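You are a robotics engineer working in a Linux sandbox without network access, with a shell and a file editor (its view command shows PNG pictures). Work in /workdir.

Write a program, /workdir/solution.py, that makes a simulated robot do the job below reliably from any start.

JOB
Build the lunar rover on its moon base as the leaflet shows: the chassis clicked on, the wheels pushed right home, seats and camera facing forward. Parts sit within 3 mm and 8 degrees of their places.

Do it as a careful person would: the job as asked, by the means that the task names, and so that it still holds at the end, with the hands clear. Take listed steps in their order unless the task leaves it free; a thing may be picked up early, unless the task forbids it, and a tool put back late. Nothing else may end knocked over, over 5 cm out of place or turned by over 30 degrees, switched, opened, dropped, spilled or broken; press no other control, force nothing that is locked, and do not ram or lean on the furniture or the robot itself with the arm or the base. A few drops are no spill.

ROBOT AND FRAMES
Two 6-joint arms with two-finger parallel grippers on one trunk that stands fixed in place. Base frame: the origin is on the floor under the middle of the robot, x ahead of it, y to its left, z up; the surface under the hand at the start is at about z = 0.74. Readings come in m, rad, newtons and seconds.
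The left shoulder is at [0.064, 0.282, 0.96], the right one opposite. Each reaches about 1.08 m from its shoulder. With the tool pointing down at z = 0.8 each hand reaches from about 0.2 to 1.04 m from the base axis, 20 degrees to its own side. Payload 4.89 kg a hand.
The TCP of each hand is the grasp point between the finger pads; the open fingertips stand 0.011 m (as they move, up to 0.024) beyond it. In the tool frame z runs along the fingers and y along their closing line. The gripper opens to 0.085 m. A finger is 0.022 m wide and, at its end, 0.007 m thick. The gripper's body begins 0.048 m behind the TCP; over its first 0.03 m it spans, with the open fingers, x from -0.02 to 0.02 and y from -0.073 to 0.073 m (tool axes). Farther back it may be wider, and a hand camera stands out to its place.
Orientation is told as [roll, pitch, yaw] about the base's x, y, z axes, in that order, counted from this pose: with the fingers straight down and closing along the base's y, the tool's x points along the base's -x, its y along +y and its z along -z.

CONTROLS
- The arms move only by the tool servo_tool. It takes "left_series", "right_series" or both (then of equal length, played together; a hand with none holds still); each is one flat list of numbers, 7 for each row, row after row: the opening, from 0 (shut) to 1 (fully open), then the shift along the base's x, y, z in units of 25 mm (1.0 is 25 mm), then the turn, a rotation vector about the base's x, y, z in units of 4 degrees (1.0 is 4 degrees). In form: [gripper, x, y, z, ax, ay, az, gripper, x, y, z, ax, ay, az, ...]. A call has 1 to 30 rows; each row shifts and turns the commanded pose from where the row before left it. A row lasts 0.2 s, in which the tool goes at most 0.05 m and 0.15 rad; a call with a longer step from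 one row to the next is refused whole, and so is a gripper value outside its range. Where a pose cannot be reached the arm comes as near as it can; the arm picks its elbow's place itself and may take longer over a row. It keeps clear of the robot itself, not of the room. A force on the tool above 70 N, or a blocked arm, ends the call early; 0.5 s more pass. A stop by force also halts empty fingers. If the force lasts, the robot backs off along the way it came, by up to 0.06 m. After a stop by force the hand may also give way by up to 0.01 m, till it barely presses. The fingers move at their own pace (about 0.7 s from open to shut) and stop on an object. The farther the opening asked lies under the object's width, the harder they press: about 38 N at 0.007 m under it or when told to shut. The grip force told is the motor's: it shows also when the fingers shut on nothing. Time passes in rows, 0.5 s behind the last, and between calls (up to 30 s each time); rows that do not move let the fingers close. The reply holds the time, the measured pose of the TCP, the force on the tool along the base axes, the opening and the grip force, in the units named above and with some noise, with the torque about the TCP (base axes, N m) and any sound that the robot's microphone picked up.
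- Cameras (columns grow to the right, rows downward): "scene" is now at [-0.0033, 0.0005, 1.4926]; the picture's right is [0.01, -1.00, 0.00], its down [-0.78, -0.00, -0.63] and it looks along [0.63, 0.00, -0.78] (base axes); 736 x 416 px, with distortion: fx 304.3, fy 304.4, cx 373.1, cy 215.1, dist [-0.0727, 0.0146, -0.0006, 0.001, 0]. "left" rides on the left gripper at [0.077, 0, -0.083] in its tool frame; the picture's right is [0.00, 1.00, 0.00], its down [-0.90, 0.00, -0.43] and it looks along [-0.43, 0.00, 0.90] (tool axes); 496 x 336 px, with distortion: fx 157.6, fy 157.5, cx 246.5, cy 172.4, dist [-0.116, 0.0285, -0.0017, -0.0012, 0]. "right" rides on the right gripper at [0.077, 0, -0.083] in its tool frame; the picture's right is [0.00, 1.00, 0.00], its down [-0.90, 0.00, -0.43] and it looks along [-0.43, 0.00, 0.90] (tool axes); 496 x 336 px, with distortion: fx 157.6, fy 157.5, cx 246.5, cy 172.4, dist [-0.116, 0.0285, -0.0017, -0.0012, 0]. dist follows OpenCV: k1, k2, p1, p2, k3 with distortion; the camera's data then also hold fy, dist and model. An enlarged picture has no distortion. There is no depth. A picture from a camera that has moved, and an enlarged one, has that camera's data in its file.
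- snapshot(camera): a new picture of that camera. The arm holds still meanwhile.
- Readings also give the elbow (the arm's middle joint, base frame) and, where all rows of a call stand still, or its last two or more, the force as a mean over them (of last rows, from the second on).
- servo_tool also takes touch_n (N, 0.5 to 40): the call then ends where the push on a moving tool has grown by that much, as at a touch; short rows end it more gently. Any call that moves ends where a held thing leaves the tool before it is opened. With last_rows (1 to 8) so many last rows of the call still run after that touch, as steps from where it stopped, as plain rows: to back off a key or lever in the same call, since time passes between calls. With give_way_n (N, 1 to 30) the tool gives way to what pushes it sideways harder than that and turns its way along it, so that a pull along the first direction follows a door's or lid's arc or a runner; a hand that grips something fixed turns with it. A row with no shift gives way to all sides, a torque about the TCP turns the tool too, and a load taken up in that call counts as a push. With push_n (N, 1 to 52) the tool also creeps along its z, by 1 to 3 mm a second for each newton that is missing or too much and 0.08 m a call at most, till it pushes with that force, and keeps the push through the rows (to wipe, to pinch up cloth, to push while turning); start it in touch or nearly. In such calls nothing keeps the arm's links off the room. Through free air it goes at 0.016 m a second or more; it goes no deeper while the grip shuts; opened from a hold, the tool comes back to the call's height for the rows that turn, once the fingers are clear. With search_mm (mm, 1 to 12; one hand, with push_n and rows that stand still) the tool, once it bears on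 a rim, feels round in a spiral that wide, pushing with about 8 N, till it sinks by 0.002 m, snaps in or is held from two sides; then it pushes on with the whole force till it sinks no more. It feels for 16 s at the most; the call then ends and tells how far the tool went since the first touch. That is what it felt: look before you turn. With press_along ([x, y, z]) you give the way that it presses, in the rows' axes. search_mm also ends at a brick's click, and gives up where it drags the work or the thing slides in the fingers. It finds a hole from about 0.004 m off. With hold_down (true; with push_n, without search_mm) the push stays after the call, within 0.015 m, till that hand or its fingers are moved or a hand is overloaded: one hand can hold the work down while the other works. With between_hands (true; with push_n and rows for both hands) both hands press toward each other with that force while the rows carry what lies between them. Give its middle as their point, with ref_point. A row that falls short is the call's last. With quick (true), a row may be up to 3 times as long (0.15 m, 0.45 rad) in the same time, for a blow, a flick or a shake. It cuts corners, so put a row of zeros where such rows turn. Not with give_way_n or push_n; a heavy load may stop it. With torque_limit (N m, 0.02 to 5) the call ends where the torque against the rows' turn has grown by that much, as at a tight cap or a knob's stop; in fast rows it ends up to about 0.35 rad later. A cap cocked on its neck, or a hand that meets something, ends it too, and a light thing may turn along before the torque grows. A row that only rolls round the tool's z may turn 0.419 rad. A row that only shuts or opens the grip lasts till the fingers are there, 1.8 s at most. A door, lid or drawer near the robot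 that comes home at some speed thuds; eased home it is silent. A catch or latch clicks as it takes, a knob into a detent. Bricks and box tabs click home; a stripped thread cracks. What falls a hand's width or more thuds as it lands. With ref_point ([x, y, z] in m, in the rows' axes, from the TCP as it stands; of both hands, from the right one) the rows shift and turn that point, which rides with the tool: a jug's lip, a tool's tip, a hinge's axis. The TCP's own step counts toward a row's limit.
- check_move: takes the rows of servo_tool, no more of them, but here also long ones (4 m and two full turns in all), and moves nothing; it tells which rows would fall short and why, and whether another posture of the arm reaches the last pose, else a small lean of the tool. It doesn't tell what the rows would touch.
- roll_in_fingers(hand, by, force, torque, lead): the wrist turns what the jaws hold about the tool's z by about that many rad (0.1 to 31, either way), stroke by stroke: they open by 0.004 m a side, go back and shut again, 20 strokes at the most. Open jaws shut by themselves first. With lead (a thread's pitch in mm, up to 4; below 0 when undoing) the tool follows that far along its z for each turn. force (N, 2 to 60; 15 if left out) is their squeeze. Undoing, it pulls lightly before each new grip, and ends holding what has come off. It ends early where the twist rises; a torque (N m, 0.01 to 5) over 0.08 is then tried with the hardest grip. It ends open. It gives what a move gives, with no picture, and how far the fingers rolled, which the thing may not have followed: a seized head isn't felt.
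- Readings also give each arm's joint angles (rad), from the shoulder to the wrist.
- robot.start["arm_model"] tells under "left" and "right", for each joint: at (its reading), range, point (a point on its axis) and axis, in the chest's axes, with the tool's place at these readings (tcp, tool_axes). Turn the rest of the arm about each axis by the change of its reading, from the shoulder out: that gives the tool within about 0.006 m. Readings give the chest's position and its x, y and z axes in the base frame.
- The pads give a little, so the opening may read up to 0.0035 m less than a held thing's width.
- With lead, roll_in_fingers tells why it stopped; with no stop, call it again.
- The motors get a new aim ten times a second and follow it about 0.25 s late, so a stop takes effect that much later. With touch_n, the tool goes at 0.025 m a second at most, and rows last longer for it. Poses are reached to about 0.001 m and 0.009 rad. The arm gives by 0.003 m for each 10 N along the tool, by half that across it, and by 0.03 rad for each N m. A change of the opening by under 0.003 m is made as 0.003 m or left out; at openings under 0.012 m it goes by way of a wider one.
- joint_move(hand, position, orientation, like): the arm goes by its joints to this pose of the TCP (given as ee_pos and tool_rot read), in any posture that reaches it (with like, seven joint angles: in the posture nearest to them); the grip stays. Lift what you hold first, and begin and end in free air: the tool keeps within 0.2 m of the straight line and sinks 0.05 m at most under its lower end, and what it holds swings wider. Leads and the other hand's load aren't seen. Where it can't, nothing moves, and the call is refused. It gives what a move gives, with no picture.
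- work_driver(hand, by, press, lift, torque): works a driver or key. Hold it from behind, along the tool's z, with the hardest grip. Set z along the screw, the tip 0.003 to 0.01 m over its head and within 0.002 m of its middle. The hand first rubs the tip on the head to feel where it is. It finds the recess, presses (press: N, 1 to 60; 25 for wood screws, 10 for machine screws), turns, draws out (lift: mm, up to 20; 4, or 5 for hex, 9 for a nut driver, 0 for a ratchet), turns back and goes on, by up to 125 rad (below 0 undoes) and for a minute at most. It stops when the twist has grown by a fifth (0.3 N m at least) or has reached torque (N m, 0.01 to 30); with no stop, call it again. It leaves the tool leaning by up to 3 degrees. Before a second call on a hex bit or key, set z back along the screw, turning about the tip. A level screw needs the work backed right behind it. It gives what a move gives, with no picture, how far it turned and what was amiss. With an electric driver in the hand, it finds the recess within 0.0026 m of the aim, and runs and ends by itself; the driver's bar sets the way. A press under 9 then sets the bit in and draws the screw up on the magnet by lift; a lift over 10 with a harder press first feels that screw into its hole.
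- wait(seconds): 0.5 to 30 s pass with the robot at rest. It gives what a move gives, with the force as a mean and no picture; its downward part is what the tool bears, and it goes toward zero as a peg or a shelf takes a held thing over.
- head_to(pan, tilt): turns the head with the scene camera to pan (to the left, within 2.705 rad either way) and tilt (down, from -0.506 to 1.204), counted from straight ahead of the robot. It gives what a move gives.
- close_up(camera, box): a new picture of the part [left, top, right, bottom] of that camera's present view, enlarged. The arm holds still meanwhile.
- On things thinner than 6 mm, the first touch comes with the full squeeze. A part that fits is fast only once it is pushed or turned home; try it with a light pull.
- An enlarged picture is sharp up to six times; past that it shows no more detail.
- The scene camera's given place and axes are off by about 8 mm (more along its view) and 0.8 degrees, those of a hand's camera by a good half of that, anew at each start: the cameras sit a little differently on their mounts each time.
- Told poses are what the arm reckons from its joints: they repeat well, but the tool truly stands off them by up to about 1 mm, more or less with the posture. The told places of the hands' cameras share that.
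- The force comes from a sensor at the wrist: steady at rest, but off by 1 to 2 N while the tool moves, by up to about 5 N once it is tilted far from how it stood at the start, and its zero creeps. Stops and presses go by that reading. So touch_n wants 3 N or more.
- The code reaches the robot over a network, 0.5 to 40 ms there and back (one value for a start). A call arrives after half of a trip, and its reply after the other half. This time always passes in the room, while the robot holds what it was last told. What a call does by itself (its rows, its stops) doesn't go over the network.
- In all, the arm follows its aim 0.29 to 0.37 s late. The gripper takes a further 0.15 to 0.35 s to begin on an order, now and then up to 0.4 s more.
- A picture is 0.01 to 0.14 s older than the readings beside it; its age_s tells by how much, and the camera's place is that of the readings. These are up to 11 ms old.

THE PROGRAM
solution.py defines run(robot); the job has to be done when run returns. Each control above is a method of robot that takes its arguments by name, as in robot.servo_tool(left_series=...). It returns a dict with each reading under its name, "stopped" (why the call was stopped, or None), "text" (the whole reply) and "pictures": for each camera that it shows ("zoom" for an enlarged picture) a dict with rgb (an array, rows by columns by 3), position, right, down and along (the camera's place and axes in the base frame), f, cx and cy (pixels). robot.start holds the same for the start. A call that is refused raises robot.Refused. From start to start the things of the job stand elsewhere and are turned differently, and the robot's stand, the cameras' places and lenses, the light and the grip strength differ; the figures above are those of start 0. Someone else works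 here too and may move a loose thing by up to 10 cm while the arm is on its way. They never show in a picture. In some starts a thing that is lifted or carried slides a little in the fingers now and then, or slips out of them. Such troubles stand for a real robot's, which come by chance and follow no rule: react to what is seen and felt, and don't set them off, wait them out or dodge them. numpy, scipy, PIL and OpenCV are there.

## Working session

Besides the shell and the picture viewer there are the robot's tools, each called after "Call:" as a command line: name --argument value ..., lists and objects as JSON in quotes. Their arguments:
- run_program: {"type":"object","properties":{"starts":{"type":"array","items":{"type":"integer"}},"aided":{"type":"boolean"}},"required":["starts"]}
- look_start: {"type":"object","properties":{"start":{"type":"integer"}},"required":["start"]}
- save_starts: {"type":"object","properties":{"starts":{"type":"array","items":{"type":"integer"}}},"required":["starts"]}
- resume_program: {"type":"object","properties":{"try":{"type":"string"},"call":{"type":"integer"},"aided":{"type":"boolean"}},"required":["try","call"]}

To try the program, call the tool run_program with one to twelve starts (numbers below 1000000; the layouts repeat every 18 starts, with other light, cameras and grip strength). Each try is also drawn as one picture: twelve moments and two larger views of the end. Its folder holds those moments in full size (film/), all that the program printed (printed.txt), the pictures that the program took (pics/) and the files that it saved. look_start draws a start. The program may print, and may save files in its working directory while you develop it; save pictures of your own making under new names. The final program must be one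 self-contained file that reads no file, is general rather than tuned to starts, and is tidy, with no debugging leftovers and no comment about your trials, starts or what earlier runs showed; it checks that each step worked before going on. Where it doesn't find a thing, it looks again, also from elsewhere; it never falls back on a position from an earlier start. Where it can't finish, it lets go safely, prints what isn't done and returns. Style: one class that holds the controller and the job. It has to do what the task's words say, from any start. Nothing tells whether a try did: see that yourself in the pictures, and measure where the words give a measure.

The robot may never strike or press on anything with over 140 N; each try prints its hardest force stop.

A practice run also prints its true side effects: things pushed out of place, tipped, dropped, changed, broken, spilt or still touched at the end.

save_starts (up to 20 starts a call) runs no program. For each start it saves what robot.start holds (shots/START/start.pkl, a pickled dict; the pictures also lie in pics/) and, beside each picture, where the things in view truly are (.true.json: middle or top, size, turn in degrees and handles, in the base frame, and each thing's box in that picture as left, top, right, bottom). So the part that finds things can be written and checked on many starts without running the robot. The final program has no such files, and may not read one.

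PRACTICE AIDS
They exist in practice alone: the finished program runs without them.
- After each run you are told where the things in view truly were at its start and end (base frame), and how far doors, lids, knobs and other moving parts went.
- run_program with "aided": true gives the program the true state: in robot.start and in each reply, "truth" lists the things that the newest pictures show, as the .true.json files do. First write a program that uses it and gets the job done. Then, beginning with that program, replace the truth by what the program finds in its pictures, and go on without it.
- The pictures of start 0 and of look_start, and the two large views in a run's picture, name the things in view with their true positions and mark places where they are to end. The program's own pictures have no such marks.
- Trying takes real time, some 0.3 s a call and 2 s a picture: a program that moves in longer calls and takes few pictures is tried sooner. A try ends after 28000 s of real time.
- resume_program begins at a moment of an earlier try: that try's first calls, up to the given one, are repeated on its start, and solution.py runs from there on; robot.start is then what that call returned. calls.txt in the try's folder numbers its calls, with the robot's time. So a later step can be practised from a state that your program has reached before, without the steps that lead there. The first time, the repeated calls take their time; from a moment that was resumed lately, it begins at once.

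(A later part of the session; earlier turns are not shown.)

```bash
cd /workdir; sed -n 1200,1530p solution.py
```

```text
    return [round(c) for c in (*(middle - half), *(middle + half))]


# ---------------------------------------------------------------- the controller and the job

PARKED = {side: pose(DOWN, (0.4, 0.52 * side, 1.15)) for side in SIDES}
PROBES = [(0, 0), (2, 0), (-2, 0), (0, 2), (0, -2), (2, 2), (-2, -2), (2, -2), (-2, 2), (4, 0), (-4, 0)]
NEARBY = 0.035 * np.array([(x, y, 0) for x in range(-3, 4) for y in range(-3, 4) if x * x + y * y < 12])


class RoverBuilder:
    """Builds the rover step by step: it finds each part, grips it gently, pushes it home and checks its place."""

    TRIES = 8

    class Setback(Exception):
        """A step didn't work; a new look and a new try may mend it."""

    class NoView(Setback):
        """There is no room for a hand to look at a point in the way asked."""

    def __init__(self, robot):
        self.robot, self.now = robot, robot.start
        self.hands = {side: self.new_hand(name, side) for name, side in (("left", 1), ("right", -1))}
        self.scene_mount = np.eye(4)
        self.mat = self.base = self.leaflet = self.bench = self.table = None
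        self.parts = [Record(kind=step.kind, model=MODELS[step.kind], at=None, last=None, views=[], step=None,
                             merit=0, bar=0, tried=[], moves=0) for step in STEPS]
        self.mistaken = {kind: [] for kind in SEEN}
        self.calibrated = self.clicked = False

    def new_hand(self, name, side):
        hand = Record(name=name, side=side, opening=OPEN, mount=np.eye(4), lens=self.now["pictures"][name], load=None)
        hand.aim = self.tool(hand)
        hand.eye = inv(hand.aim) @ as_view(hand.lens).told
        return hand

    # ------------------------------------------------------------ what is known

    def built(self):
        return [part for part in self.parts if part.step]

    def rover(self):
        return [self.base, *self.built()]

    def loose(self):
        return [part for part in self.parts if part.at is not None and not part.step]

    def missing(self, kind):
        return [part for part in self.parts if part.at is None and part.kind == kind]

    def open_steps(self):
        return [step for step in STEPS if not any(part.step is step for part in self.parts)]

    def things(self, but=None):
        """All that is known to stand on the table."""
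        held = [hand.load for hand in self.hands.values()]
        return [thing for thing in (self.mat, self.base, self.leaflet, *self.parts)
                if thing and thing.at is not None and not any(thing is other for other in (but, *held))]

    def room(self, but=None):
        return surroundings(self.things(but))

    def way_on(self, step):
        return self.base.at[:3, :3] @ step.way

    def move_rover(self, change):
        for thing in self.rover():
            thing.at = change @ thing.at

    def lose(self, part):
        part.last = part.last if part.at is None else centre(part)
        part.at, part.views, part.step = None, [], None

    def disown(self, part):
        """Notes that what was taken for this part is something else; a doubtful place isn't kept as its last."""
        self.mistaken[part.kind].append(centre(part))
        part.at = None if part.bar else part.at
        self.lose(part)

    # ------------------------------------------------------------ moving

    def tool(self, hand):
        rot = Rotation.from_euler("xyz", self.now[hand.name + "_tool_rot"]).as_matrix() @ DOWN
        return pose(rot, self.now[hand.name + "_ee_pos"])

    def holds(self, hand):
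        return self.now[hand.name + "_finger_force"] > 6 and self.now[hand.name + "_width"] > hand.opening - 1.5 * MM

    def play(self, hand, poses, **options):
        """Leads the tool through these poses, one to a row; tells why it stopped early, if it did."""
        for first in range(0, len(poses), 30):
            chunk = np.r_[[hand.aim], poses[first:first + 30]]
            self.now = self.robot.servo_tool(**{hand.name + "_series": rows(chunk, hand.opening)}, **options)
            sounds = self.now["text"].partition("heard:")[2]
            self.clicked = "snap" in sounds or self.clicked and "pop" not in sounds
            tool = self.tool(hand)
            ahead, turned = differences(tool, chunk[-1])
            hand.aim = pose(turn(np.clip(turned, -0.005, 0.005)) @ tool[:3, :3],
                            tool[:3, 3] + np.clip(ahead, -0.6 * MM, 0.6 * MM))
            if hand.load and not self.holds(hand):
                part, hand.load = hand.load, None
                part.at = tool @ hand.held
                self.lose(part)
                raise self.Setback(f"the {part.kind} slipped out of the fingers")
            if self.now["stopped"]:
                return self.now["stopped"]
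        return None

    def move(self, hand, *stations, slack=3 * MM):
        """Goes through the stations in free air and comes to rest at the last, within the slack."""
        for way in (stations, stations[-1:], stations[-1:]):
            if stop := self.play(hand, np.r_[route(hand.side, [hand.aim, *way]), [way[-1]]]):
                raise self.Setback(stop)
            missing, turned = (np.abs(d).max() for d in differences(self.tool(hand), way[-1]))
            if missing < 0.8 * MM and turned < 0.008:
                return
        if missing > slack or turned > 10 * slack:
            raise self.Setback(f"the {hand.name} arm falls short of its aim")

    def feel(self, hand, goal, stride, newtons=5, **options):
        """Goes straight toward the goal; tells whether it met something."""
        return bool(self.play(hand, route(hand.side, [hand.aim, goal], stride), touch_n=newtons, **options))

    def reach(self, hand, goal, stride):
        """Feels its way to the goal, once more after a touch; tells whether it got there."""
        return not (self.feel(hand, goal, stride) and self.feel(hand, goal, stride / 2))

    def grip(self, hand, opening):
        if opening != hand.opening:
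            hand.opening = opening
            self.play(hand, [hand.aim])

    def travel(self, hand, goal, slack=3 * MM):
        """Goes to a pose over the things on the table, with the other hand out of the way."""
        other = self.hands[-hand.side]
        if not np.allclose(goal, PARKED[hand.side]):
            self.park(other)
        solids = gripper(hand.opening)
        if hand.load:
            points = carry(hand.held, hand.load.model.points) / MM
            solids.append(box(*zip(points.min(0), points.max(0))))
        stations = passage(self.room(), hand.side, solids, hand.aim, goal) if self.base else [goal]
        self.move(hand, *stations, slack=slack)

    def park(self, hand):
        if np.linalg.norm((hand.aim - PARKED[hand.side])[:3, 3]) > 0.01:
            self.travel(hand, PARKED[hand.side])

    def back_off(self, hand):
        """Opens a little from what is between the fingers, and draws back along them."""
        if hand.load:
            hand.load.at, hand.load.views, hand.load = self.tool(hand) @ hand.held, [], None
        if self.holds(hand):
            self.grip(hand, max(hand.opening + SQUEEZE, self.now[hand.name + "_width"]) + RELEASE_SPARE)
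        self.move(hand, hand.aim @ shift(0, 0, -0.045))

    # ------------------------------------------------------------ looking

    def snap(self, hand, point, half_size):
        """An enlarged view of the hand's camera round the point."""
        tool = self.tool(hand)
        direction = carry(inv(tool @ hand.eye @ hand.mount), point[None])[0]
        frame_box = zoom_box(hand.lens, direction, half_size / np.linalg.norm(direction))
        view = as_view(self.robot.close_up(camera=hand.name, box=frame_box)["pictures"]["zoom"], hand.mount)
        hand.eye += 0.1 * (inv(tool) @ view.told - hand.eye)
        view.tool = view.told @ inv(hand.eye)
        view.hand = [(Record(hulls=[planes(s) for s in fingers(hand.opening)], solids=[]), view.tool)]
        return view

    def closely(self, hand, part):
        return self.snap(hand, centre(part), max(0.045, 2.2 * part.model.size))

    def screen(self, views, things):
        """Tells the views that the fingers and these things may hide something."""
        for view in views:
            view.screens = view.hand + [(t.model, t.at) for t in things
                                        if t.kind != "mat" and shows(view, carry(t.at, t.model.rough.points)).any()]
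        return views

    def look(self, hand, point, bearing, dip, distance, half_size):
        """Brings the hand's camera to look at the point, and takes a view."""
        goal = viewpoint(self.room(), hand, point, bearing, dip, distance)
        if goal is None:
            raise self.NoView(f"the {hand.name} hand can't get a view of {point.round(2)}")
        self.travel(hand, goal, slack=0.03)
        return self.snap(hand, point, half_size)

    def hand_near(self, point):
        return self.hands[1 if point[1] > 0 else -1]

    def scene(self, pan=0.0):
        """A sharp view of the table from the head, with the arms out of the way."""
        for hand in self.hands.values():
            self.park(hand)
        self.now = self.robot.head_to(pan=pan, tilt=0.92)
        lens = self.robot.start["pictures"]["scene"]
        middle, scale = np.array([lens["cx"], lens["cy"]] * 2), lens["f"] / 300
        boxes = [middle + scale * np.array([u - 66, v - 37, u + 66, v + 37])
                 for v in (-62, -2, 58) for u in (-165, -55, 55, 165)]
        tiles = [self.robot.close_up(camera="scene", box=[round(c) for c in b])["pictures"]["zoom"] for b in boxes]
        view = as_view(mosaic(tiles), self.scene_mount)
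        view.hand = []
        return view

    def still_there(self, thing, view):
        """Whether a view of the scene shows a thing where it is thought to be."""
        self.screen([view], self.things(but=thing))
        at = fit(thing.model, thing.at, [view], [thing.model.grain, 0.6 * MM], LEVEL)[0]
        return apart(thing.kind, at, thing.at)[0] < 5 * MM and merit(thing.model, at, [view], 0.5 * MM)[0] > 0.45

    def find_stage(self, view):
        """Finds the mat, the table round it, the leaflet and the base in a view of the scene; tells whether it did."""
        seen = level(view, np.array([0.6, 0, TABLE]), MODELS["mat"].grain)
        points = hit_plane(seen, np.argwhere(cues(seen)[8 + CHANNELS.index("mat")].T > 150), TABLE + MAT)
        points = points[np.abs(points[:, 1]) < 0.55]
        if len(points) < 100:
            return False
        middle = np.median(points, 0)
        mat, _ = find_flat("mat", postures([EZ], 3)[60:], *self.screen([view], []), [middle], 0.2, TABLE)
        mat = mat if self.calibrated else gauge(view, mat)
        self.mat = Record(kind="mat", model=MODELS["mat"], at=mat, woodwork=woodwork(view, mat))
        table = np.array([(x, y, -MAT) for x in SIDES for y in (-table_edge(view, mat), 0.33)])
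        self.bench, self.table = (carry(mat, table * [half, 1, 1]) for half in (0.56, WALLS + 0.02))
        behind = carry(mat, np.array([(x, 0.27, 0.125) for x in (-0.2, 0, 0.2)]))
        leaflet, score = find_flat("leaflet", LEAFLET_TURNS, view, behind, 0.15, TABLE)
        self.leaflet = Record(kind="leaflet", model=MODELS["leaflet"], at=leaflet) if score > 0.5 else self.leaflet
        if self.calibrated and self.still_there(self.base, view):
            return True
        places = [*spots(MODELS["base"], *self.screen([view], []), TABLE + MAT, self.bench, 2), middle]
        places += [centre(self.base)] if self.base else []
        base, score = find_flat("base", postures([EZ], 6, 180), view, places, 0.05, TABLE + MAT)
        if score < 0.45 or not over(self.mat, base[:3, 3]):
            return False
        self.base = self.base or Record(kind="base", model=MODELS["base"], at=base)
        base = base @ pose(turn(np.pi * EZ * (base[:3, 0] @ self.base.at[:3, 0] < 0)))
        way, turned = apart("base", base, self.base.at)
        if way > 4 * MM or turned > 2:
            self.move_rover(base @ inv(self.base.at))
        return True

    def calibrate_hand(self, hand):
        """Finds how the hand's camera sits on its mount, and with it the base's exact place and way round."""
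        model, point = self.base.model, centre(self.base)
        views = [self.look(hand, point, bearing * hand.side, dip, distance, 0.175)
                 for bearing, dip, distance in ((-70, 72, 0.3), (0, 55, 0.27), (70, 72, 0.3), (0, 85, 0.23))]
        score, hand.mount, at = hand_eye(self.screen(views, []), point)
        if score < 0.6:
            raise self.Setback(f"the {hand.name} camera doesn't show the base clearly")
        posts = self.snap(hand, carry(at, model.middle[None])[0], 0.045)
        ways_round = at @ pose(postures([EZ], 180))
        self.base.at = ways_round[support(model, ways_round, [posts], 0).argmax()]

    def calibrate_scene(self, view):
        """Makes the head's camera agree with the hands' about the base, bit by bit; tells whether it does."""
        model, at = self.base.model, self.base.at
        seen, _ = find_flat("base", at[None, :3, :3], view, [centre(self.base)], 0.08, TABLE + MAT)
        (way, turned), mat = differences(at, seen), self.mat.at
        for rest in np.linspace(1, 0, 2 + int(np.linalg.norm(np.r_[way, 0.2 * turned]) / (2 * MM))):
            base = pose(turn(rest * turned) @ at[:3, :3], at[:3, 3] + rest * way)
            things = [(model, base, 0 * ANYHOW), (self.mat.model, mat, LEVEL)]
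            mount, (_, mat) = calibrate([view], things, [MM], SCENE_DOUBT)
        if merit(model, at, [view], 0.5 * MM)[0] > 0.65:
            self.scene_mount, self.calibrated = mount, True
        return self.calibrated

    def calibrate_cameras(self, view):
        """Calibrates all cameras on the base and finds the stage anew in the head's view; tells whether it did."""
        for hand in self.hands.values():
            self.calibrate_hand(hand)
        return self.calibrate_scene(view) and self.find_stage(view)

    def survey(self, needed=()):
        """Looks the table over from the head: forgets the loose parts that have left their places, and finds them."""
        for pan in (0.0, 0.3, -0.3, 0.15, -0.15):
            view = self.scene(pan)
            if self.find_stage(view) and (self.calibrated or self.calibrate_cameras(view)):
                break
        else:
            raise self.Setback("the head's camera doesn't show the base clearly")
        for part in self.loose():
            if not over(self.base, centre(part)) and not self.still_there(part, view):
                self.lose(part)
        self.spot(view, needed, self.bench)

    def spot(self, view, needed, region):
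        """Looks in a view for the parts whose places aren't known, and hardest for the kinds that are needed."""
        room, tried, found = self.room(), {kind: [] for kind in SEEN}, {kind: [] for kind in SEEN}
        for kinds, ease, extra in ((SEEN, 0, 2), (SEEN, 0.06, 6), (needed, 0.18, 12)):
            for kind in filter(self.missing, kinds):
                model, missing = MODELS[kind], self.missing(kind)
                self.screen([view], self.things())
                points = list(spots(model, view, TABLE + MAT, region, len(missing) + extra))
                if kinds is needed:
                    points += [point for part in missing if part.last is not None for point in part.last + NEARBY]
                for point in points:
                    floor = ground(room, point)
                    point = hit_plane(view, project(view, point)[0], floor + model.middle[2])
                    if shows(view, point) and not beside(point, tried[kind], 0.5 * model.size):
                        tried[kind].append(point)
                        found[kind].append(locate(room, kind, [view], point, max(model.size, 0.02), [floor]))
                for sighting in sorted(found[kind], key=lambda sighting: -sighting.merit):
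                    taken = self.mistaken[kind] + [centre(part) for part in self.loose()]
                    vacant = not beside(centre(sighting), taken, 0.022)
                    vacant = vacant and not clashes(sighting, self.rover(), self.leaflet)
                    if missing and vacant and within(region, centre(sighting)) and sighting.merit > SEEN[kind] - ease:
                        part = missing.pop()
                        part.at, part.bar = sighting.at, SEEN[kind] - 0.08 if kinds is needed else 0

    def examine(self, part):
        """Looks at a loose part closely; tells whether it is there, about where it was thought to be."""
        point, room, views = centre(part), self.room(but=part), []
        hand, on_base = self.hand_near(point), over(self.base, point)
        floors, guesses = [ground(room, point) - 2 * MM], [part.at]
        if on_base:
            homes = [self.base.at @ step.home for step in self.open_steps() if step.kind == part.kind]
            floors = [*(ground(room, point) + MM * np.arange(0, 65, 16)), homes[0][2, 3]]
            guesses += homes
        for bearing, dip in ((-45, 57), (45, 57), (0, 40), (110, 55), (-110, 55)):
            try:
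                views.append(self.look(hand, point, bearing * hand.side, dip, 0.22, max(0.06, 2.2 * part.model.size)))
            except self.NoView:
                continue
            except self.Setback:
                self.disown(part)
                raise
            if len(views) > 1:
                self.screen(views, self.things(but=part))
                found = locate(room, part.kind, views, point, 0.03 if on_base else 0.02, floors, guesses)
                if found.merit < 0.35 or found.lead > 0.07:
                    break
```

```bash
cd /workdir; sed -n 1530,1860p solution.py
```

```text
                    break
        if len(views) < 2:
            self.disown(part)
            return False
        rivals = [locate(room, kind, views, point, 0.025, floors[:1]).merit for kind in LOOKALIKES.get(part.kind, [])
                  if found.merit < 0.75 and any(step.kind == kind for step in self.open_steps())]
        for view in views:
            view.levels.clear()
        certain = self.rover() + [other for other in self.loose() if other is not part and other.views]
        bar = max(0.45, SEEN[part.kind] - 0.17, part.bar, *rivals)
        if found.merit < bar or clashes(found, certain, self.leaflet):
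            self.disown(part)
            return False
        part.at, part.views, part.merit, part.bar = found.at, views, found.merit, 0
        return True

    def searches(self, step):
        """Looks for a step's part in ever more thorough ways, pausing after each."""
        kind, home = step.kind, self.base.at @ step.home
        for part in self.missing(kind):
            if part.last is not None and beside(part.last, [home[:3, 3]], 0.04):
                part.at = home
        yield
        for _ in range(3):
            self.survey([kind])
            yield
        for part in self.loose():
            if not part.views:
                self.examine(part)
        self.mistaken[kind].clear()
        self.survey([kind])
        yield
        last = [part.last for part in self.missing(kind) if part.last is not None]
        tiles = carry(self.mat.at, flat_grid(0.5, 0.2, 0.25))
        for point, bearing in [*itertools.product([*last, centre(self.base)], (-80, 80)), *zip(tiles, [0] * 8)]:
            with contextlib.suppress(self.NoView):
                view = self.look(self.hand_near(point), np.r_[point[:2], TABLE], bearing, 70, 0.3, 0.14)
                self.spot(view, [kind], self.table)
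            yield
        for pan in (-0.5, 0.5, -0.6, 0.6):
            self.spot(self.scene(pan), [kind], self.table)
            yield

    def find(self, step):
        """The loose part, examined, that is to go on in this step."""
        for _ in self.searches(step):
            home = (self.base.at @ step.home)[:3, 3]
            for part in sorted(self.loose(), key=lambda part: np.linalg.norm(centre(part) - home)):
                if part.kind == step.kind and (part.views or self.examine(part)):
                    return part
        raise self.Setback(f"the {step.kind} can't be found")

    def sight_rover(self, views, point):
        """Corrects the rover's place by these views, and no more than they call for: its ends may be hidden."""
        model, across = assembly(self.rover(), point), np.array([[*self.base.at[:3, 1], 0, 0, 0], ANYHOW[5]])
        stages = [([1, 0.5], across), ([0.5], LEVEL), ([1, 0.5], LEVEL), ([2.5, 1, 0.5], LEVEL)]
        changes = np.concatenate([fit(model, np.eye(4), views, MM * np.array(grains), ways) for grains, ways in stages])
        scores = support(model, changes, views, 0.5 * MM)
        if scores.max() < 0.45:
            raise self.Setback("the rover isn't where it was")
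        moved = np.linalg.norm(carry(changes, point[None])[:, 0] - point, axis=1)
        self.move_rover(changes[np.argmax(scores - 12 * moved)])

    def sight_load(self, hand):
        """Finds how the part sits in the fingers now, and where the rover stands from it."""
        model = hand.load.model
        point = carry(self.tool(hand) @ hand.held, model.middle[None])[0] - 0.008 * EZ
        near, wide = (self.snap(hand, point, half_size) for half_size in (max(0.04, 2 * model.size), 0.115))
        at = in_fingers(model, near.tool @ hand.held, *self.screen([near], self.built()))
        if at is None:
            raise self.Setback(f"the {hand.load.kind} sits wrongly in the fingers")
        hand.held = inv(near.tool) @ at
        self.sight_rover(self.screen([near, wide], [Record(kind=hand.load.kind, model=model, at=at)]), point)

    def in_place(self, part, step, views):
        """Whether the views show a part at a step's home."""
        self.screen(views, self.things(but=part))
        return seated(part, self.base.at @ step.home, self.way_on(step), views)

    def review(self):
        """Looks the rover over, and counts as loose again what isn't in its place."""
        point = carry(self.base.at, 0.06 * EZ[None])[0]
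        hand = self.hand_near(point)
        views = [self.look(hand, point, bearing, dip, 0.25, 0.12) for bearing, dip in ((-70, 55), (0, 85), (70, 55))]
        self.sight_rover(self.screen(views, []), point)
        for step in STEPS[:0:-1]:
            for part in self.built():
                if part.step is step and not any(p.step.on == step.name for p in self.built()):
                    part.step = step if self.in_place(part, step, views) else None

    # ------------------------------------------------------------ handling

    def take(self, part, way):
        """Grips a part gently, as planned, and lifts it."""
        hand, model = self.hands[way.side], part.model
        part.tried.append(way.held)
        self.grip(hand, way.width + PICK_SPARE)
        self.travel(hand, way.pick @ shift(0, 0, -0.05))
        views, part.views = self.screen([*part.views, self.closely(hand, part)], self.things(but=part)), []
        at = settle(self.room(but=part), part.kind, fit(model, part.at, views, [MM, 0.5 * MM])[0])
        at, score = realign(model, at, views[-1], 0.2)
        if apart(part.kind, at, part.at)[0] > 4 * MM or score < 0.35:
            raise self.Setback(f"the {part.kind} isn't where it was")
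        pick, part.at = at @ inv(part.at) @ way.pick, at
        if not (self.reach(hand, pick @ shift(0, 0, -0.045), 4 * MM) and self.reach(hand, pick, 3 * MM)):
            raise self.Setback(f"the fingers met something on the way to the {part.kind}")
        self.move(hand, pick)
        self.grip(hand, way.width - SQUEEZE)
        if not self.holds(hand) or self.now[hand.name + "_width"] > way.width + 2 * MM:
            raise self.Setback(f"the fingers didn't close on the {part.kind}")
        view, = self.screen([self.closely(hand, part)], self.things(but=part))
        part.at = view.tool @ shift((inv(view.tool) @ pick)[:3, 3] * [1, 0, 1]) @ way.held
        at, score = realign(model, part.at, view, 0.2)
        hand.load, hand.held = part, inv(view.tool) @ (at if score > 0.4 else part.at)
        self.lift(hand)

    def lift(self, hand):
        """Lifts the held part a little, off its peg or axle if it is on one; lets go of it if it is caught."""
        part = hand.load
        for step in STEPS:
            distance, turned = apart(part.kind, self.tool(hand) @ hand.held, self.base.at @ step.home)
            if step.kind == part.kind and distance < step.depth + 4 * MM and turned < 20:
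                self.draw_off(hand, step)
        if self.feel(hand, shift(0, 0, 0.015) @ hand.aim, 5 * MM, 10):
            self.back_off(hand)
            raise self.Setback(f"the {part.kind} is caught")

    def draw_off(self, hand, step):
        """Draws the held part back till it is clear of its peg or axle; lets go of it if it sticks."""
        for _ in range(5):
            left = step.depth + 4 * MM - self.short(hand, step)
            clear = shift(-left * self.way_on(step)) @ hand.aim
            if left < MM or not self.feel(hand, clear, 2 * MM, 7, give_way_n=2):
                return
        self.back_off(hand)
        raise self.Setback(f"the {step.name} sticks")

    def put_down(self, hand, goal=None):
        """Lowers the held part onto the mat, to the goal pose or else just as it is held, and lets go."""
        if goal is None:
            at = self.tool(hand) @ hand.held
            goal = resting(hand.load.model, at[None, :3, :3], free_spot(self.room(), hand.load.model, at))[0]
        tool = goal @ inv(hand.held)
        self.travel(hand, shift(0, 0, 0.025) @ tool)
        self.feel(hand, shift(0, 0, -0.01) @ tool, 2 * MM, 4)
        self.back_off(hand)

    def nudge(self, part, way):
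        """Slides a part gently along the ground with shut fingertips."""
        hand = self.hands[way.side]
        self.grip(hand, 0.0)
        self.travel(hand, way.tool @ shift(0, 0, -0.05))
        part.at, part.views = shift(0.6 * way.slide) @ part.at, []
        if way.on_top and self.feel(hand, shift(0, 0, -6 * MM) @ way.tool, 1.5 * MM, 3):
            slide = route(hand.side, [hand.aim, shift(way.slide) @ hand.aim], 3 * MM)
            self.play(hand, np.r_[[hand.aim] * 3, slide], push_n=2.5, press_along=[0, 0, -1])
        elif not way.on_top and self.reach(hand, way.tool, 3 * MM):
            self.feel(hand, shift(way.slide) @ way.tool, 3 * MM)
        self.back_off(hand)

    def push_on(self, hand, step, home):
        """Brings the held part to its peg or axle and pushes it home (a pose in the base's frame)."""
        def aim(short, aside=(0, 0)):
            way = self.way_on(step)
            tool = shift(-short * way) @ self.base.at @ home @ inv(hand.held)
            first = unit(np.cross(way, tool[:3, 1]))
            return shift(MM * (aside[0] * first + aside[1] * np.cross(way, first))) @ tool

        self.travel(hand, shift(0, 0, 0.04) @ aim(step.depth + 4 * MM))
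        self.sight_load(hand)
        self.move(hand, shift(0, 0, 0.035) @ aim(step.depth + 4 * MM))
        if not self.reach(hand, aim(step.depth + 4 * MM), 4 * MM):
            raise self.Setback(f"the {step.name} met something on its way to the rover")
        for aside in PROBES:
            self.sight_load(hand)
            self.move(hand, aim(step.depth + 2.5 * MM, aside))
            if self.push(hand, step):
                return
            self.draw_off(hand, step)
        raise self.Setback(f"the {step.name} doesn't go home")

    def offset(self, hand, step):
        """The way from the held part to its home."""
        return (self.base.at @ step.home - self.tool(hand) @ hand.held)[:3, 3]

    def short(self, hand, step):
        """How far the held part still has to go along its peg or axle."""
        return self.offset(hand, step) @ self.way_on(step)

    def push(self, hand, step):
        """Pushes the held part on, yielding sideways, till it goes no farther; tells whether it is home."""
        way = self.way_on(step)
        if not self.feel(hand, shift((self.short(hand, step) + 5 * MM) * way) @ hand.aim, 1.2 * MM, 4.5):
            return False
        for _ in range(6):
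            before = self.short(hand, step)
            self.play(hand, [hand.aim] * 12, push_n=6.5, press_along=way.tolist(), give_way_n=1)
            if np.linalg.norm(np.cross(self.offset(hand, step), way)) > 6 * MM:
                return False
            if not -step.slack < self.short(hand, step) < before - 0.4 * MM:
                break
        return abs(self.short(hand, step)) < step.slack

    def click(self, hand):
        """Presses the chassis down with shut fingers till it clicks onto the base."""
        top, spots_x = (0.052, (-0.008, 0.03)) if len(self.built()) <= 5 else (0.082, (-0.026,))
        self.grip(hand, 0.0)
        for x, newtons in itertools.product(spots_x, (30, 45)):
            tools = self.base.at @ pose(postures([EZ], 180) @ DOWN, (x, 0, top + fingertip(0)))
            tool = tools[np.abs(roll(hand.side, tools)).argmin()]
            self.travel(hand, shift(0, 0, 0.02) @ tool)
            if self.feel(hand, shift(0, 0, -0.035) @ tool, 3 * MM):
                self.play(hand, [hand.aim] * 8, push_n=newtons)
                self.clicked |= newtons > 40 and abs((self.tool(hand) - tool)[2, 3]) < 2.5 * MM
            self.move(hand, shift(0, 0, 0.045) @ tool)
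            if self.clicked:
                return
        raise self.Setback("the chassis doesn't click")

    # ------------------------------------------------------------ the job

    def make_handy(self, part, room, must):
        """Lays a part down afresh or, if it must, slides it into the open; tells whether it did."""
        if part.moves > 7:
            return False
        if ways := layings(room, part):
            self.take(part, ways[0])
            self.put_down(self.hands[ways[0].side], ways[0].goal)
        elif must and part.merit > 0.58 and (ways := nudges(room, part)):
            self.nudge(part, ways[0])
        else:
            return False
        part.tried.clear()
        part.moves += 1
        return True

    def build(self, step):
        """Puts a step's part on the rover, or first moves it so that it can be taken in a way that fits there."""
        part, home = self.find(step), self.base.at @ step.home
        if apart(part.kind, part.at, home)[0] < 6 * MM and self.in_place(part, step, part.views):
            part.at, part.views, part.step = home, [], step
            return
        if len(part.tried) > 4:
            part.tried.clear()
            self.disown(part)
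            return
        for other in self.loose():
            gap = np.linalg.norm(centre(other) - centre(part)) - 1.6 * (other.model.size + part.model.size)
            if not other.views and gap < 0.03 and not self.examine(other):
                self.survey()
                return
        room = self.room(but=part)
        run_up = -(step.depth + 5 * MM) * self.way_on(step)
        ways = transfers(room, part, equals(part.kind, home), run_up)
        if (not ways or ways[0].cost > 6 and not part.moves) and self.make_handy(part, room, not ways):
            return
        if not ways:
            self.disown(part)
            raise self.Setback(f"the {part.kind} can't be gripped where it lies")
        hand = self.hands[ways[0].side]
        goal = inv(self.base.at) @ ways[0].goal
        self.take(part, ways[0])
        self.push_on(hand, step, goal)
        self.back_off(hand)
        part.at, part.step = self.base.at @ step.home, step
        try:
            views = self.screen([self.closely(hand, part), self.snap(hand, centre(part), 0.13)], [])
            self.sight_rover(views, centre(part))
            if not self.in_place(part, step, views[:1]):
                raise self.Setback(f"the {step.name} isn't in its place")
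        except self.Setback:
            part.step = None
            raise
        part.tried.clear()

    def let_go(self):
        """Puts down what is held, and draws the hands back from what they are near."""
        for hand in self.hands.values():
            if hand.load:
                self.lift(hand)
                self.put_down(hand)
            elif self.base and clearance(self.room(), gripper(hand.opening), hand.aim[None])[0] < 0.012:
                self.back_off(hand)

    def work(self):
        """Goes through the leaflet's steps, and after a setback looks everything over before it goes on."""
        self.let_go()
        self.survey()
        if self.built() and all(part.at is not None for part in self.parts):
            self.review()
        while True:
            if self.built() and not self.clicked:
                self.click(self.hand_near(centre(self.base)))
            if not self.open_steps():
                break
            self.build(self.open_steps()[0])
        self.review()
        if self.open_steps():
            raise self.Setback(f"the {self.open_steps()[0].name} has left its place")

    def run(self):
        """Works till the rover is built or one step has failed too often; then clears the hands and reports."""
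        troubles, setbacks = (self.Setback, self.robot.Refused, ValueError), collections.Counter()
        while self.TRIES not in setbacks.values():
            try:
                self.work()
                break
            except troubles as trouble:
                print("Setback:", trouble)
                setbacks[len(self.built())] += 1
        for _ in range(3):
            with contextlib.suppress(*troubles):
                self.let_go()
                for hand in self.hands.values():
                    self.park(hand)
                break
        undone = [step.name for step in self.open_steps()] + ["the chassis' click"] * (not self.clicked)
        print("Not done: " + ", ".join(undone) if undone else "The rover is built.")


def run(robot):
    RoverBuilder(robot).run()
```

```bash
cd /workdir; cp solution.py dev/old/v042/; cp dev/job.py dev/old/v042/; python -c "import solution"; awk 'length>120' solution.py; md5sum solution.py
```

```text
d0a3b4ea793cc7b8704f809bd28f9de5  solution.py
```

Call:
run_program --starts '[7002,7004,7006,7007,7008,7009]'

```text
start 7002: the program ran to its end; ended at 965 s after 518 calls; force stops 0; side effects: none; picture: runs/042_start7002/film.png
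truly, at the start (base frame, m): moon base middle [0.651, -0.018, 0.772], turned -95.0 degrees; rover wheel middle [0.497, -0.199, 0.772], turned -90.0 degrees; rover wheel middle [0.557, -0.199, 0.772], turned -90.0 degrees; rover wheel middle [0.497, -0.299, 0.772], turned -90.0 degrees; rover wheel middle [0.557, -0.299, 0.772], turned -90.0 degrees; rover seat middle [0.558, 0.384, 0.767], turned 127.0 degrees; rover seat middle [0.497, 0.35, 0.767], turned -95.0 degrees; control console middle [0.57, 0.315, 0.763], turned -88.0 degrees; sample chest middle [0.635, 0.414, 0.755], turned -170.0 degrees; rover camera middle [0.561, 0.222, 0.767], turned -78.0 degrees; battery block middle [0.488, -0.002, 0.763], turned -49.0 degrees; solar roof middle [0.767, -0.307, 0.755], turned -28.0 degrees; aerial mast middle [0.453, -0.314, 0.784], turned 7.0 degrees; aerial dish middle [0.579, -0.418, 0.755], turned -31.0 degrees; rover chassis middle [0.672, 0.27, 0.76], turned -87.0 degrees; rover board middle [0.612, 0.0, 0.748], turned -90.0 degrees
truly, at the end (base frame, m): moon base middle [0.651, -0.018, 0.772], turned -95.0 degrees; rover wheel middle [0.699, 0.042, 0.793], turned -95.0 degrees; rover wheel middle [0.613, 0.049, 0.793], turned -94.0 degrees; rover wheel middle [0.689, -0.085, 0.793], turned -95.0 degrees; rover wheel middle [0.603, -0.078, 0.793], turned -95.0 degrees; rover seat middle [0.664, -0.028, 0.819], turned -95.0 degrees; rover seat middle [0.636, -0.026, 0.819], turned -95.0 degrees; control console middle [0.653, 0.004, 0.815], turned -95.0 degrees; sample chest middle [0.656, 0.037, 0.81], turned -95.0 degrees; rover camera middle [0.658, 0.074, 0.819], turned -95.0 degrees; battery block middle [0.647, -0.07, 0.815], turned -94.0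 degrees; solar roof middle [0.647, -0.07, 0.829], turned 86.0 degrees; aerial mast middle [0.644, -0.106, 0.836], turned 93.0 degrees; aerial dish middle [0.644, -0.106, 0.877], turned 70.0 degrees; rover chassis middle [0.651, -0.018, 0.8], turned -95.0 degrees
The rover is built.

start 7004: the program ran to its end; ended at 956 s after 527 calls; force stops 0; side effects: none; picture: runs/042_start7004/film.png
truly, at the start (base frame, m): moon base middle [0.641, -0.052, 0.772], turned -175.0 degrees; rover wheel middle [0.532, -0.207, 0.772], turned -91.0 degrees; rover wheel middle [0.592, -0.209, 0.772], turned -91.0 degrees; rover wheel middle [0.529, -0.307, 0.772], turned -91.0 degrees; rover wheel middle [0.589, -0.309, 0.772], turned -91.0 degrees; rover seat middle [0.609, 0.37, 0.767], turned -115.0 degrees; rover seat middle [0.514, 0.334, 0.767], turned 21.0 degrees; control console middle [0.607, 0.261, 0.763], turned -101.0 degrees; sample chest middle [0.546, 0.39, 0.758], turned -53.0 degrees; rover camera middle [0.624, 0.144, 0.767], turned 89.0 degrees; battery block middle [0.492, 0.248, 0.762], turned 111.0 degrees; solar roof middle [0.703, -0.364, 0.755], turned 25.0 degrees; aerial mast middle [0.807, 0.096, 0.784], turned -155.0 degrees; aerial dish middle [0.492, -0.355, 0.763], turned -174.0 degrees; rover chassis middle [0.729, 0.272, 0.76], turned 96.0 degrees; rover board middle [0.651, -0.012, 0.748], turned -91.0 degrees
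truly, at the end (base frame, m): moon base middle [0.641, -0.052, 0.772], turned -175.0 degrees; rover wheel middle [0.709, -0.09, 0.793], turned 5.0 degrees; rover wheel middle [0.702, -0.004, 0.793], turned 5.0 degrees; rover wheel middle [0.581, -0.101, 0.793], turned -175.0 degrees; rover wheel middle [0.574, -0.014, 0.793], turned 5.0 degrees; rover seat middle [0.634, -0.067, 0.819], turned -176.0 degrees; rover seat middle [0.631, -0.039, 0.819], turned -176.0 degrees; control console middle [0.663, -0.05, 0.815], turned -176.0 degrees; sample chest middle [0.696, -0.048, 0.81], turned 4.0 degrees; rover camera middle [0.734, -0.045, 0.819], turned -176.0 degrees; battery block middle [0.59, -0.057, 0.815], turned -176.0 degrees; solar roof middle [0.59, -0.057, 0.829], turned 4.0 degrees; aerial mast middle [0.554, -0.059, 0.836], turned -127.0 degrees; aerial dish middle [0.553, -0.059, 0.877], turned -140.0 degrees; rover chassis middle [0.641, -0.052, 0.8], turned -175.0 degrees
The rover is built.

start 7006: the program ran to its end; ended at 1104 s after 576 calls; force stops 0; side effects: none; picture: runs/042_start7006/film.png
truly, at the start (base frame, m): moon base middle [0.632, 0.1, 0.772], turned -90.0 degrees; rover wheel middle [0.497, -0.099, 0.772], turned -90.0 degrees; rover wheel middle [0.557, -0.099, 0.772], turned -90.0 degrees; rover wheel middle [0.497, -0.199, 0.772], turned -90.0 degrees; rover wheel middle [0.557, -0.199, 0.772], turned -90.0 degrees; rover seat middle [0.548, 0.421, 0.767], turned -84.0 degrees; rover seat middle [0.467, 0.488, 0.767], turned 157.0 degrees; control console middle [0.518, 0.323, 0.763], turned -45.0 degrees; sample chest middle [0.552, 0.507, 0.756], turned -21.0 degrees; rover camera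 middle [0.573, 0.283, 0.767], turned -108.0 degrees; battery block middle [0.467, 0.04, 0.763], turned 123.0 degrees; solar roof middle [0.605, -0.278, 0.755], turned -84.0 degrees; aerial mast middle [0.633, -0.16, 0.784], turned -82.0 degrees; aerial dish middle [0.644, -0.096, 0.763], turned 128.0 degrees; rover chassis middle [0.748, 0.398, 0.76], turned -13.0 degrees; folded blue t-shirt middle [0.837, 0.69, 0.771], turned -89.0 degrees
truly, at the end (base frame, m): moon base middle [0.632, 0.1, 0.772], turned -90.0 degrees; rover wheel middle [0.675, 0.164, 0.793], turned -90.0 degrees; rover wheel middle [0.589, 0.164, 0.793], turned -90.0 degrees; rover wheel middle [0.675, 0.036, 0.793], turned -90.0 degrees; rover wheel middle [0.589, 0.036, 0.793], turned -90.0 degrees; rover seat middle [0.617, 0.091, 0.819], turned -90.0 degrees; rover seat middle [0.646, 0.091, 0.819], turned -90.0 degrees; control console middle [0.632, 0.122, 0.815], turned -91.0 degrees; sample chest middle [0.632, 0.155, 0.81], turned -90.0 degrees; rover camera middle [0.632, 0.192, 0.819], turned -90.0 degrees; battery block middle [0.632, 0.048, 0.815], turned 90.0 degrees; solar roof middle [0.633, 0.047, 0.829], turned 90.0 degrees; aerial mast middle [0.632, 0.012, 0.836], turned -11.0 degrees; aerial dish middle [0.632, 0.011, 0.877], turned 144.0 degrees; rover chassis middle [0.632, 0.1, 0.8], turned -90.0 degrees
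Setback: the chassis slipped out of the fingers
Setback: the chassis can't be gripped where it lies
The rover is built.

start 7007: the program ran to its end; ended at 1039 s after 563 calls; force stops 0; side effects: none; picture: runs/042_start7007/film.png
truly, at the start (base frame, m): moon base middle [0.567, 0.063, 0.772], turned -92.0 degrees; rover wheel middle [0.426, -0.131, 0.772], turned -92.0 degrees; rover wheel middle [0.486, -0.133, 0.772], turned -92.0 degrees; rover wheel middle [0.423, -0.231, 0.772], turned -92.0 degrees; rover wheel middle [0.483, -0.233, 0.772], turned -92.0 degrees; rover seat middle [0.502, 0.45, 0.767], turned 174.0 degrees; rover seat middle [0.451, 0.386, 0.767], turned 1.0 degrees; control console middle [0.512, 0.375, 0.763], turned 72.0 degrees; sample chest middle [0.458, 0.337, 0.758], turned 62.0 degrees; rover camera middle [0.507, 0.285, 0.767], turned -14.0 degrees; battery block middle [0.707, 0.341, 0.763], turned -172.0 degrees; solar roof middle [0.407, 0.043, 0.755], turned 66.0 degrees; aerial mast middle [0.447, -0.054, 0.784], turned -92.0 degrees; aerial dish middle [0.677, -0.146, 0.763], turned 173.0 degrees; rover chassis middle [0.615, 0.332, 0.76], turned -89.0 degrees; rover board middle [0.547, 0.064, 0.748], turned -92.0 degrees
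truly, at the end (base frame, m): moon base middle [0.567, 0.063, 0.772], turned -92.0 degrees; rover wheel middle [0.612, 0.126, 0.793], turned -92.0 degrees; rover wheel middle [0.526, 0.128, 0.793], turned -92.0 degrees; rover wheel middle [0.608, -0.002, 0.793], turned -92.0 degrees; rover wheel middle [0.522, 0.0, 0.793], turned -92.0 degrees; rover seat middle [0.581, 0.054, 0.819], turned -92.0 degrees; rover seat middle [0.552, 0.055, 0.819], turned -92.0 degrees; control console middle [0.567, 0.086, 0.815], turned -91.0 degrees; sample chest middle [0.568, 0.118, 0.81], turned -92.0 degrees; rover camera middle [0.569, 0.156, 0.819], turned -92.0 degrees; battery block middle [0.565, 0.011, 0.815], turned 89.0 degrees; solar roof middle [0.565, 0.012, 0.829], turned 89.0 degrees; aerial mast middle [0.564, -0.025, 0.836], turned -40.0 degrees; aerial dish middle [0.564, -0.025, 0.877], turned -172.0 degrees; rover chassis middle [0.567, 0.063, 0.8], turned -92.0 degrees
Setback: the camera isn't where it was
The rover is built.

start 7008: the program ran to its end; ended at 1006 s after 549 calls; force stops 0; side effects: none; picture: runs/042_start7008/film.png
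truly, at the start (base frame, m): moon base middle [0.654, 0.034, 0.772], turned -90.0 degrees; rover wheel middle [0.52, -0.165, 0.772], turned -90.0 degrees; rover wheel middle [0.58, -0.165, 0.772], turned -90.0 degrees; rover wheel middle [0.52, -0.265, 0.772], turned -90.0 degrees; rover wheel middle [0.58, -0.265, 0.772], turned -90.0 degrees; rover seat middle [0.57, 0.379, 0.767], turned 125.0 degrees; rover seat middle [0.539, 0.436, 0.767], turned -80.0 degrees; control console middle [0.659, 0.329, 0.763], turned 28.0 degrees; sample chest middle [0.618, 0.442, 0.756], turned -179.0 degrees; rover camera middle [0.611, 0.252, 0.767], turned 157.0 degrees; battery block middle [0.776, 0.155, 0.763], turned -7.0 degrees; solar roof middle [0.522, -0.012, 0.755], turned -132.0 degrees; aerial mast middle [0.718, -0.135, 0.784], turned 14.0 degrees; aerial dish middle [0.737, -0.305, 0.763], turned -134.0 degrees; rover chassis middle [0.757, 0.361, 0.76], turned 86.0 degrees; rover board middle [0.634, 0.034, 0.748], turned -90.0 degrees
truly, at the end (base frame, m): moon base middle [0.654, 0.034, 0.772], turned -90.0 degrees; rover wheel middle [0.697, 0.098, 0.793], turned -90.0 degrees; rover wheel middle [0.611, 0.098, 0.793], turned -90.0 degrees; rover wheel middle [0.697, -0.03, 0.793], turned -90.0 degrees; rover wheel middle [0.61, -0.03, 0.793], turned -90.0 degrees; rover seat middle [0.639, 0.025, 0.819], turned -90.0 degrees; rover seat middle [0.668, 0.025, 0.819], turned -90.0 degrees; control console middle [0.654, 0.057, 0.815], turned -90.0 degrees; sample chest middle [0.654, 0.089, 0.81], turned 90.0 degrees; rover camera middle [0.654, 0.127, 0.819], turned -91.0 degrees; battery block middle [0.654, -0.018, 0.815], turned -90.0 degrees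; solar roof middle [0.653, -0.017, 0.829], turned -90.0 degrees; aerial mast middle [0.654, -0.054, 0.836], turned 86.0 degrees; aerial dish middle [0.653, -0.054, 0.877], turned -120.0 degrees; rover chassis middle [0.654, 0.034, 0.8], turned -90.0 degrees
Setback: the chassis slipped out of the fingers
The rover is built.

start 7009: the program ran to its end; ended at 974 s after 525 calls; force stops 0; side effects: none; picture: runs/042_start7009/film.png
truly, at the start (base frame, m): moon base middle [0.682, 0.0, 0.772], turned -90.0 degrees; rover wheel middle [0.547, -0.199, 0.772], turned -90.0 degrees; rover wheel middle [0.607, -0.199, 0.772], turned -90.0 degrees; rover wheel middle [0.547, -0.299, 0.772], turned -90.0 degrees; rover wheel middle [0.607, -0.299, 0.772], turned -90.0 degrees; rover seat middle [0.59, 0.299, 0.767], turned 83.0 degrees; rover seat middle [0.566, 0.376, 0.767], turned -81.0 degrees; control console middle [0.642, 0.425, 0.747], turned 48.0 degrees; sample chest middle [0.512, 0.301, 0.758], turned -86.0 degrees; rover camera middle [0.644, 0.215, 0.767], turned -134.0 degrees; battery block middle [0.54, 0.061, 0.763], turned 178.0 degrees; solar roof middle [0.752, -0.2, 0.755], turned 125.0 degrees; aerial mast middle [0.664, -0.347, 0.784], turned 7.0 degrees; aerial dish middle [0.494, -0.375, 0.755], turned 100.0 degrees; rover chassis middle [0.743, 0.267, 0.76], turned -87.0 degrees; rover board middle [0.662, 0.0, 0.748], turned -90.0 degrees
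truly, at the end (base frame, m): moon base middle [0.681, 0.0, 0.772], turned -90.0 degrees; rover wheel middle [0.723, 0.065, 0.793], turned -90.0 degrees; rover wheel middle [0.637, 0.064, 0.793], turned -90.0 degrees; rover wheel middle [0.725, -0.063, 0.793], turned -90.0 degrees; rover wheel middle [0.638, -0.064, 0.793], turned -90.0 degrees; rover seat middle [0.666, -0.009, 0.819], turned -90.0 degrees; rover seat middle [0.695, -0.009, 0.819], turned -89.0 degrees; control console middle [0.68, 0.022, 0.815], turned -91.0 degrees; sample chest middle [0.68, 0.055, 0.81], turned -90.0 degrees; rover camera middle [0.68, 0.093, 0.819], turned -90.0 degrees; battery block middle [0.682, -0.052, 0.815], turned 91.0 degrees; solar roof middle [0.682, -0.051, 0.829], turned -89.0 degrees; aerial mast middle [0.681, -0.088, 0.836], turned 109.0 degrees; aerial dish middle [0.681, -0.088, 0.877], turned 115.0 degrees; rover chassis middle [0.681, 0.0, 0.8], turned -90.0 degrees
The rover is built.
```

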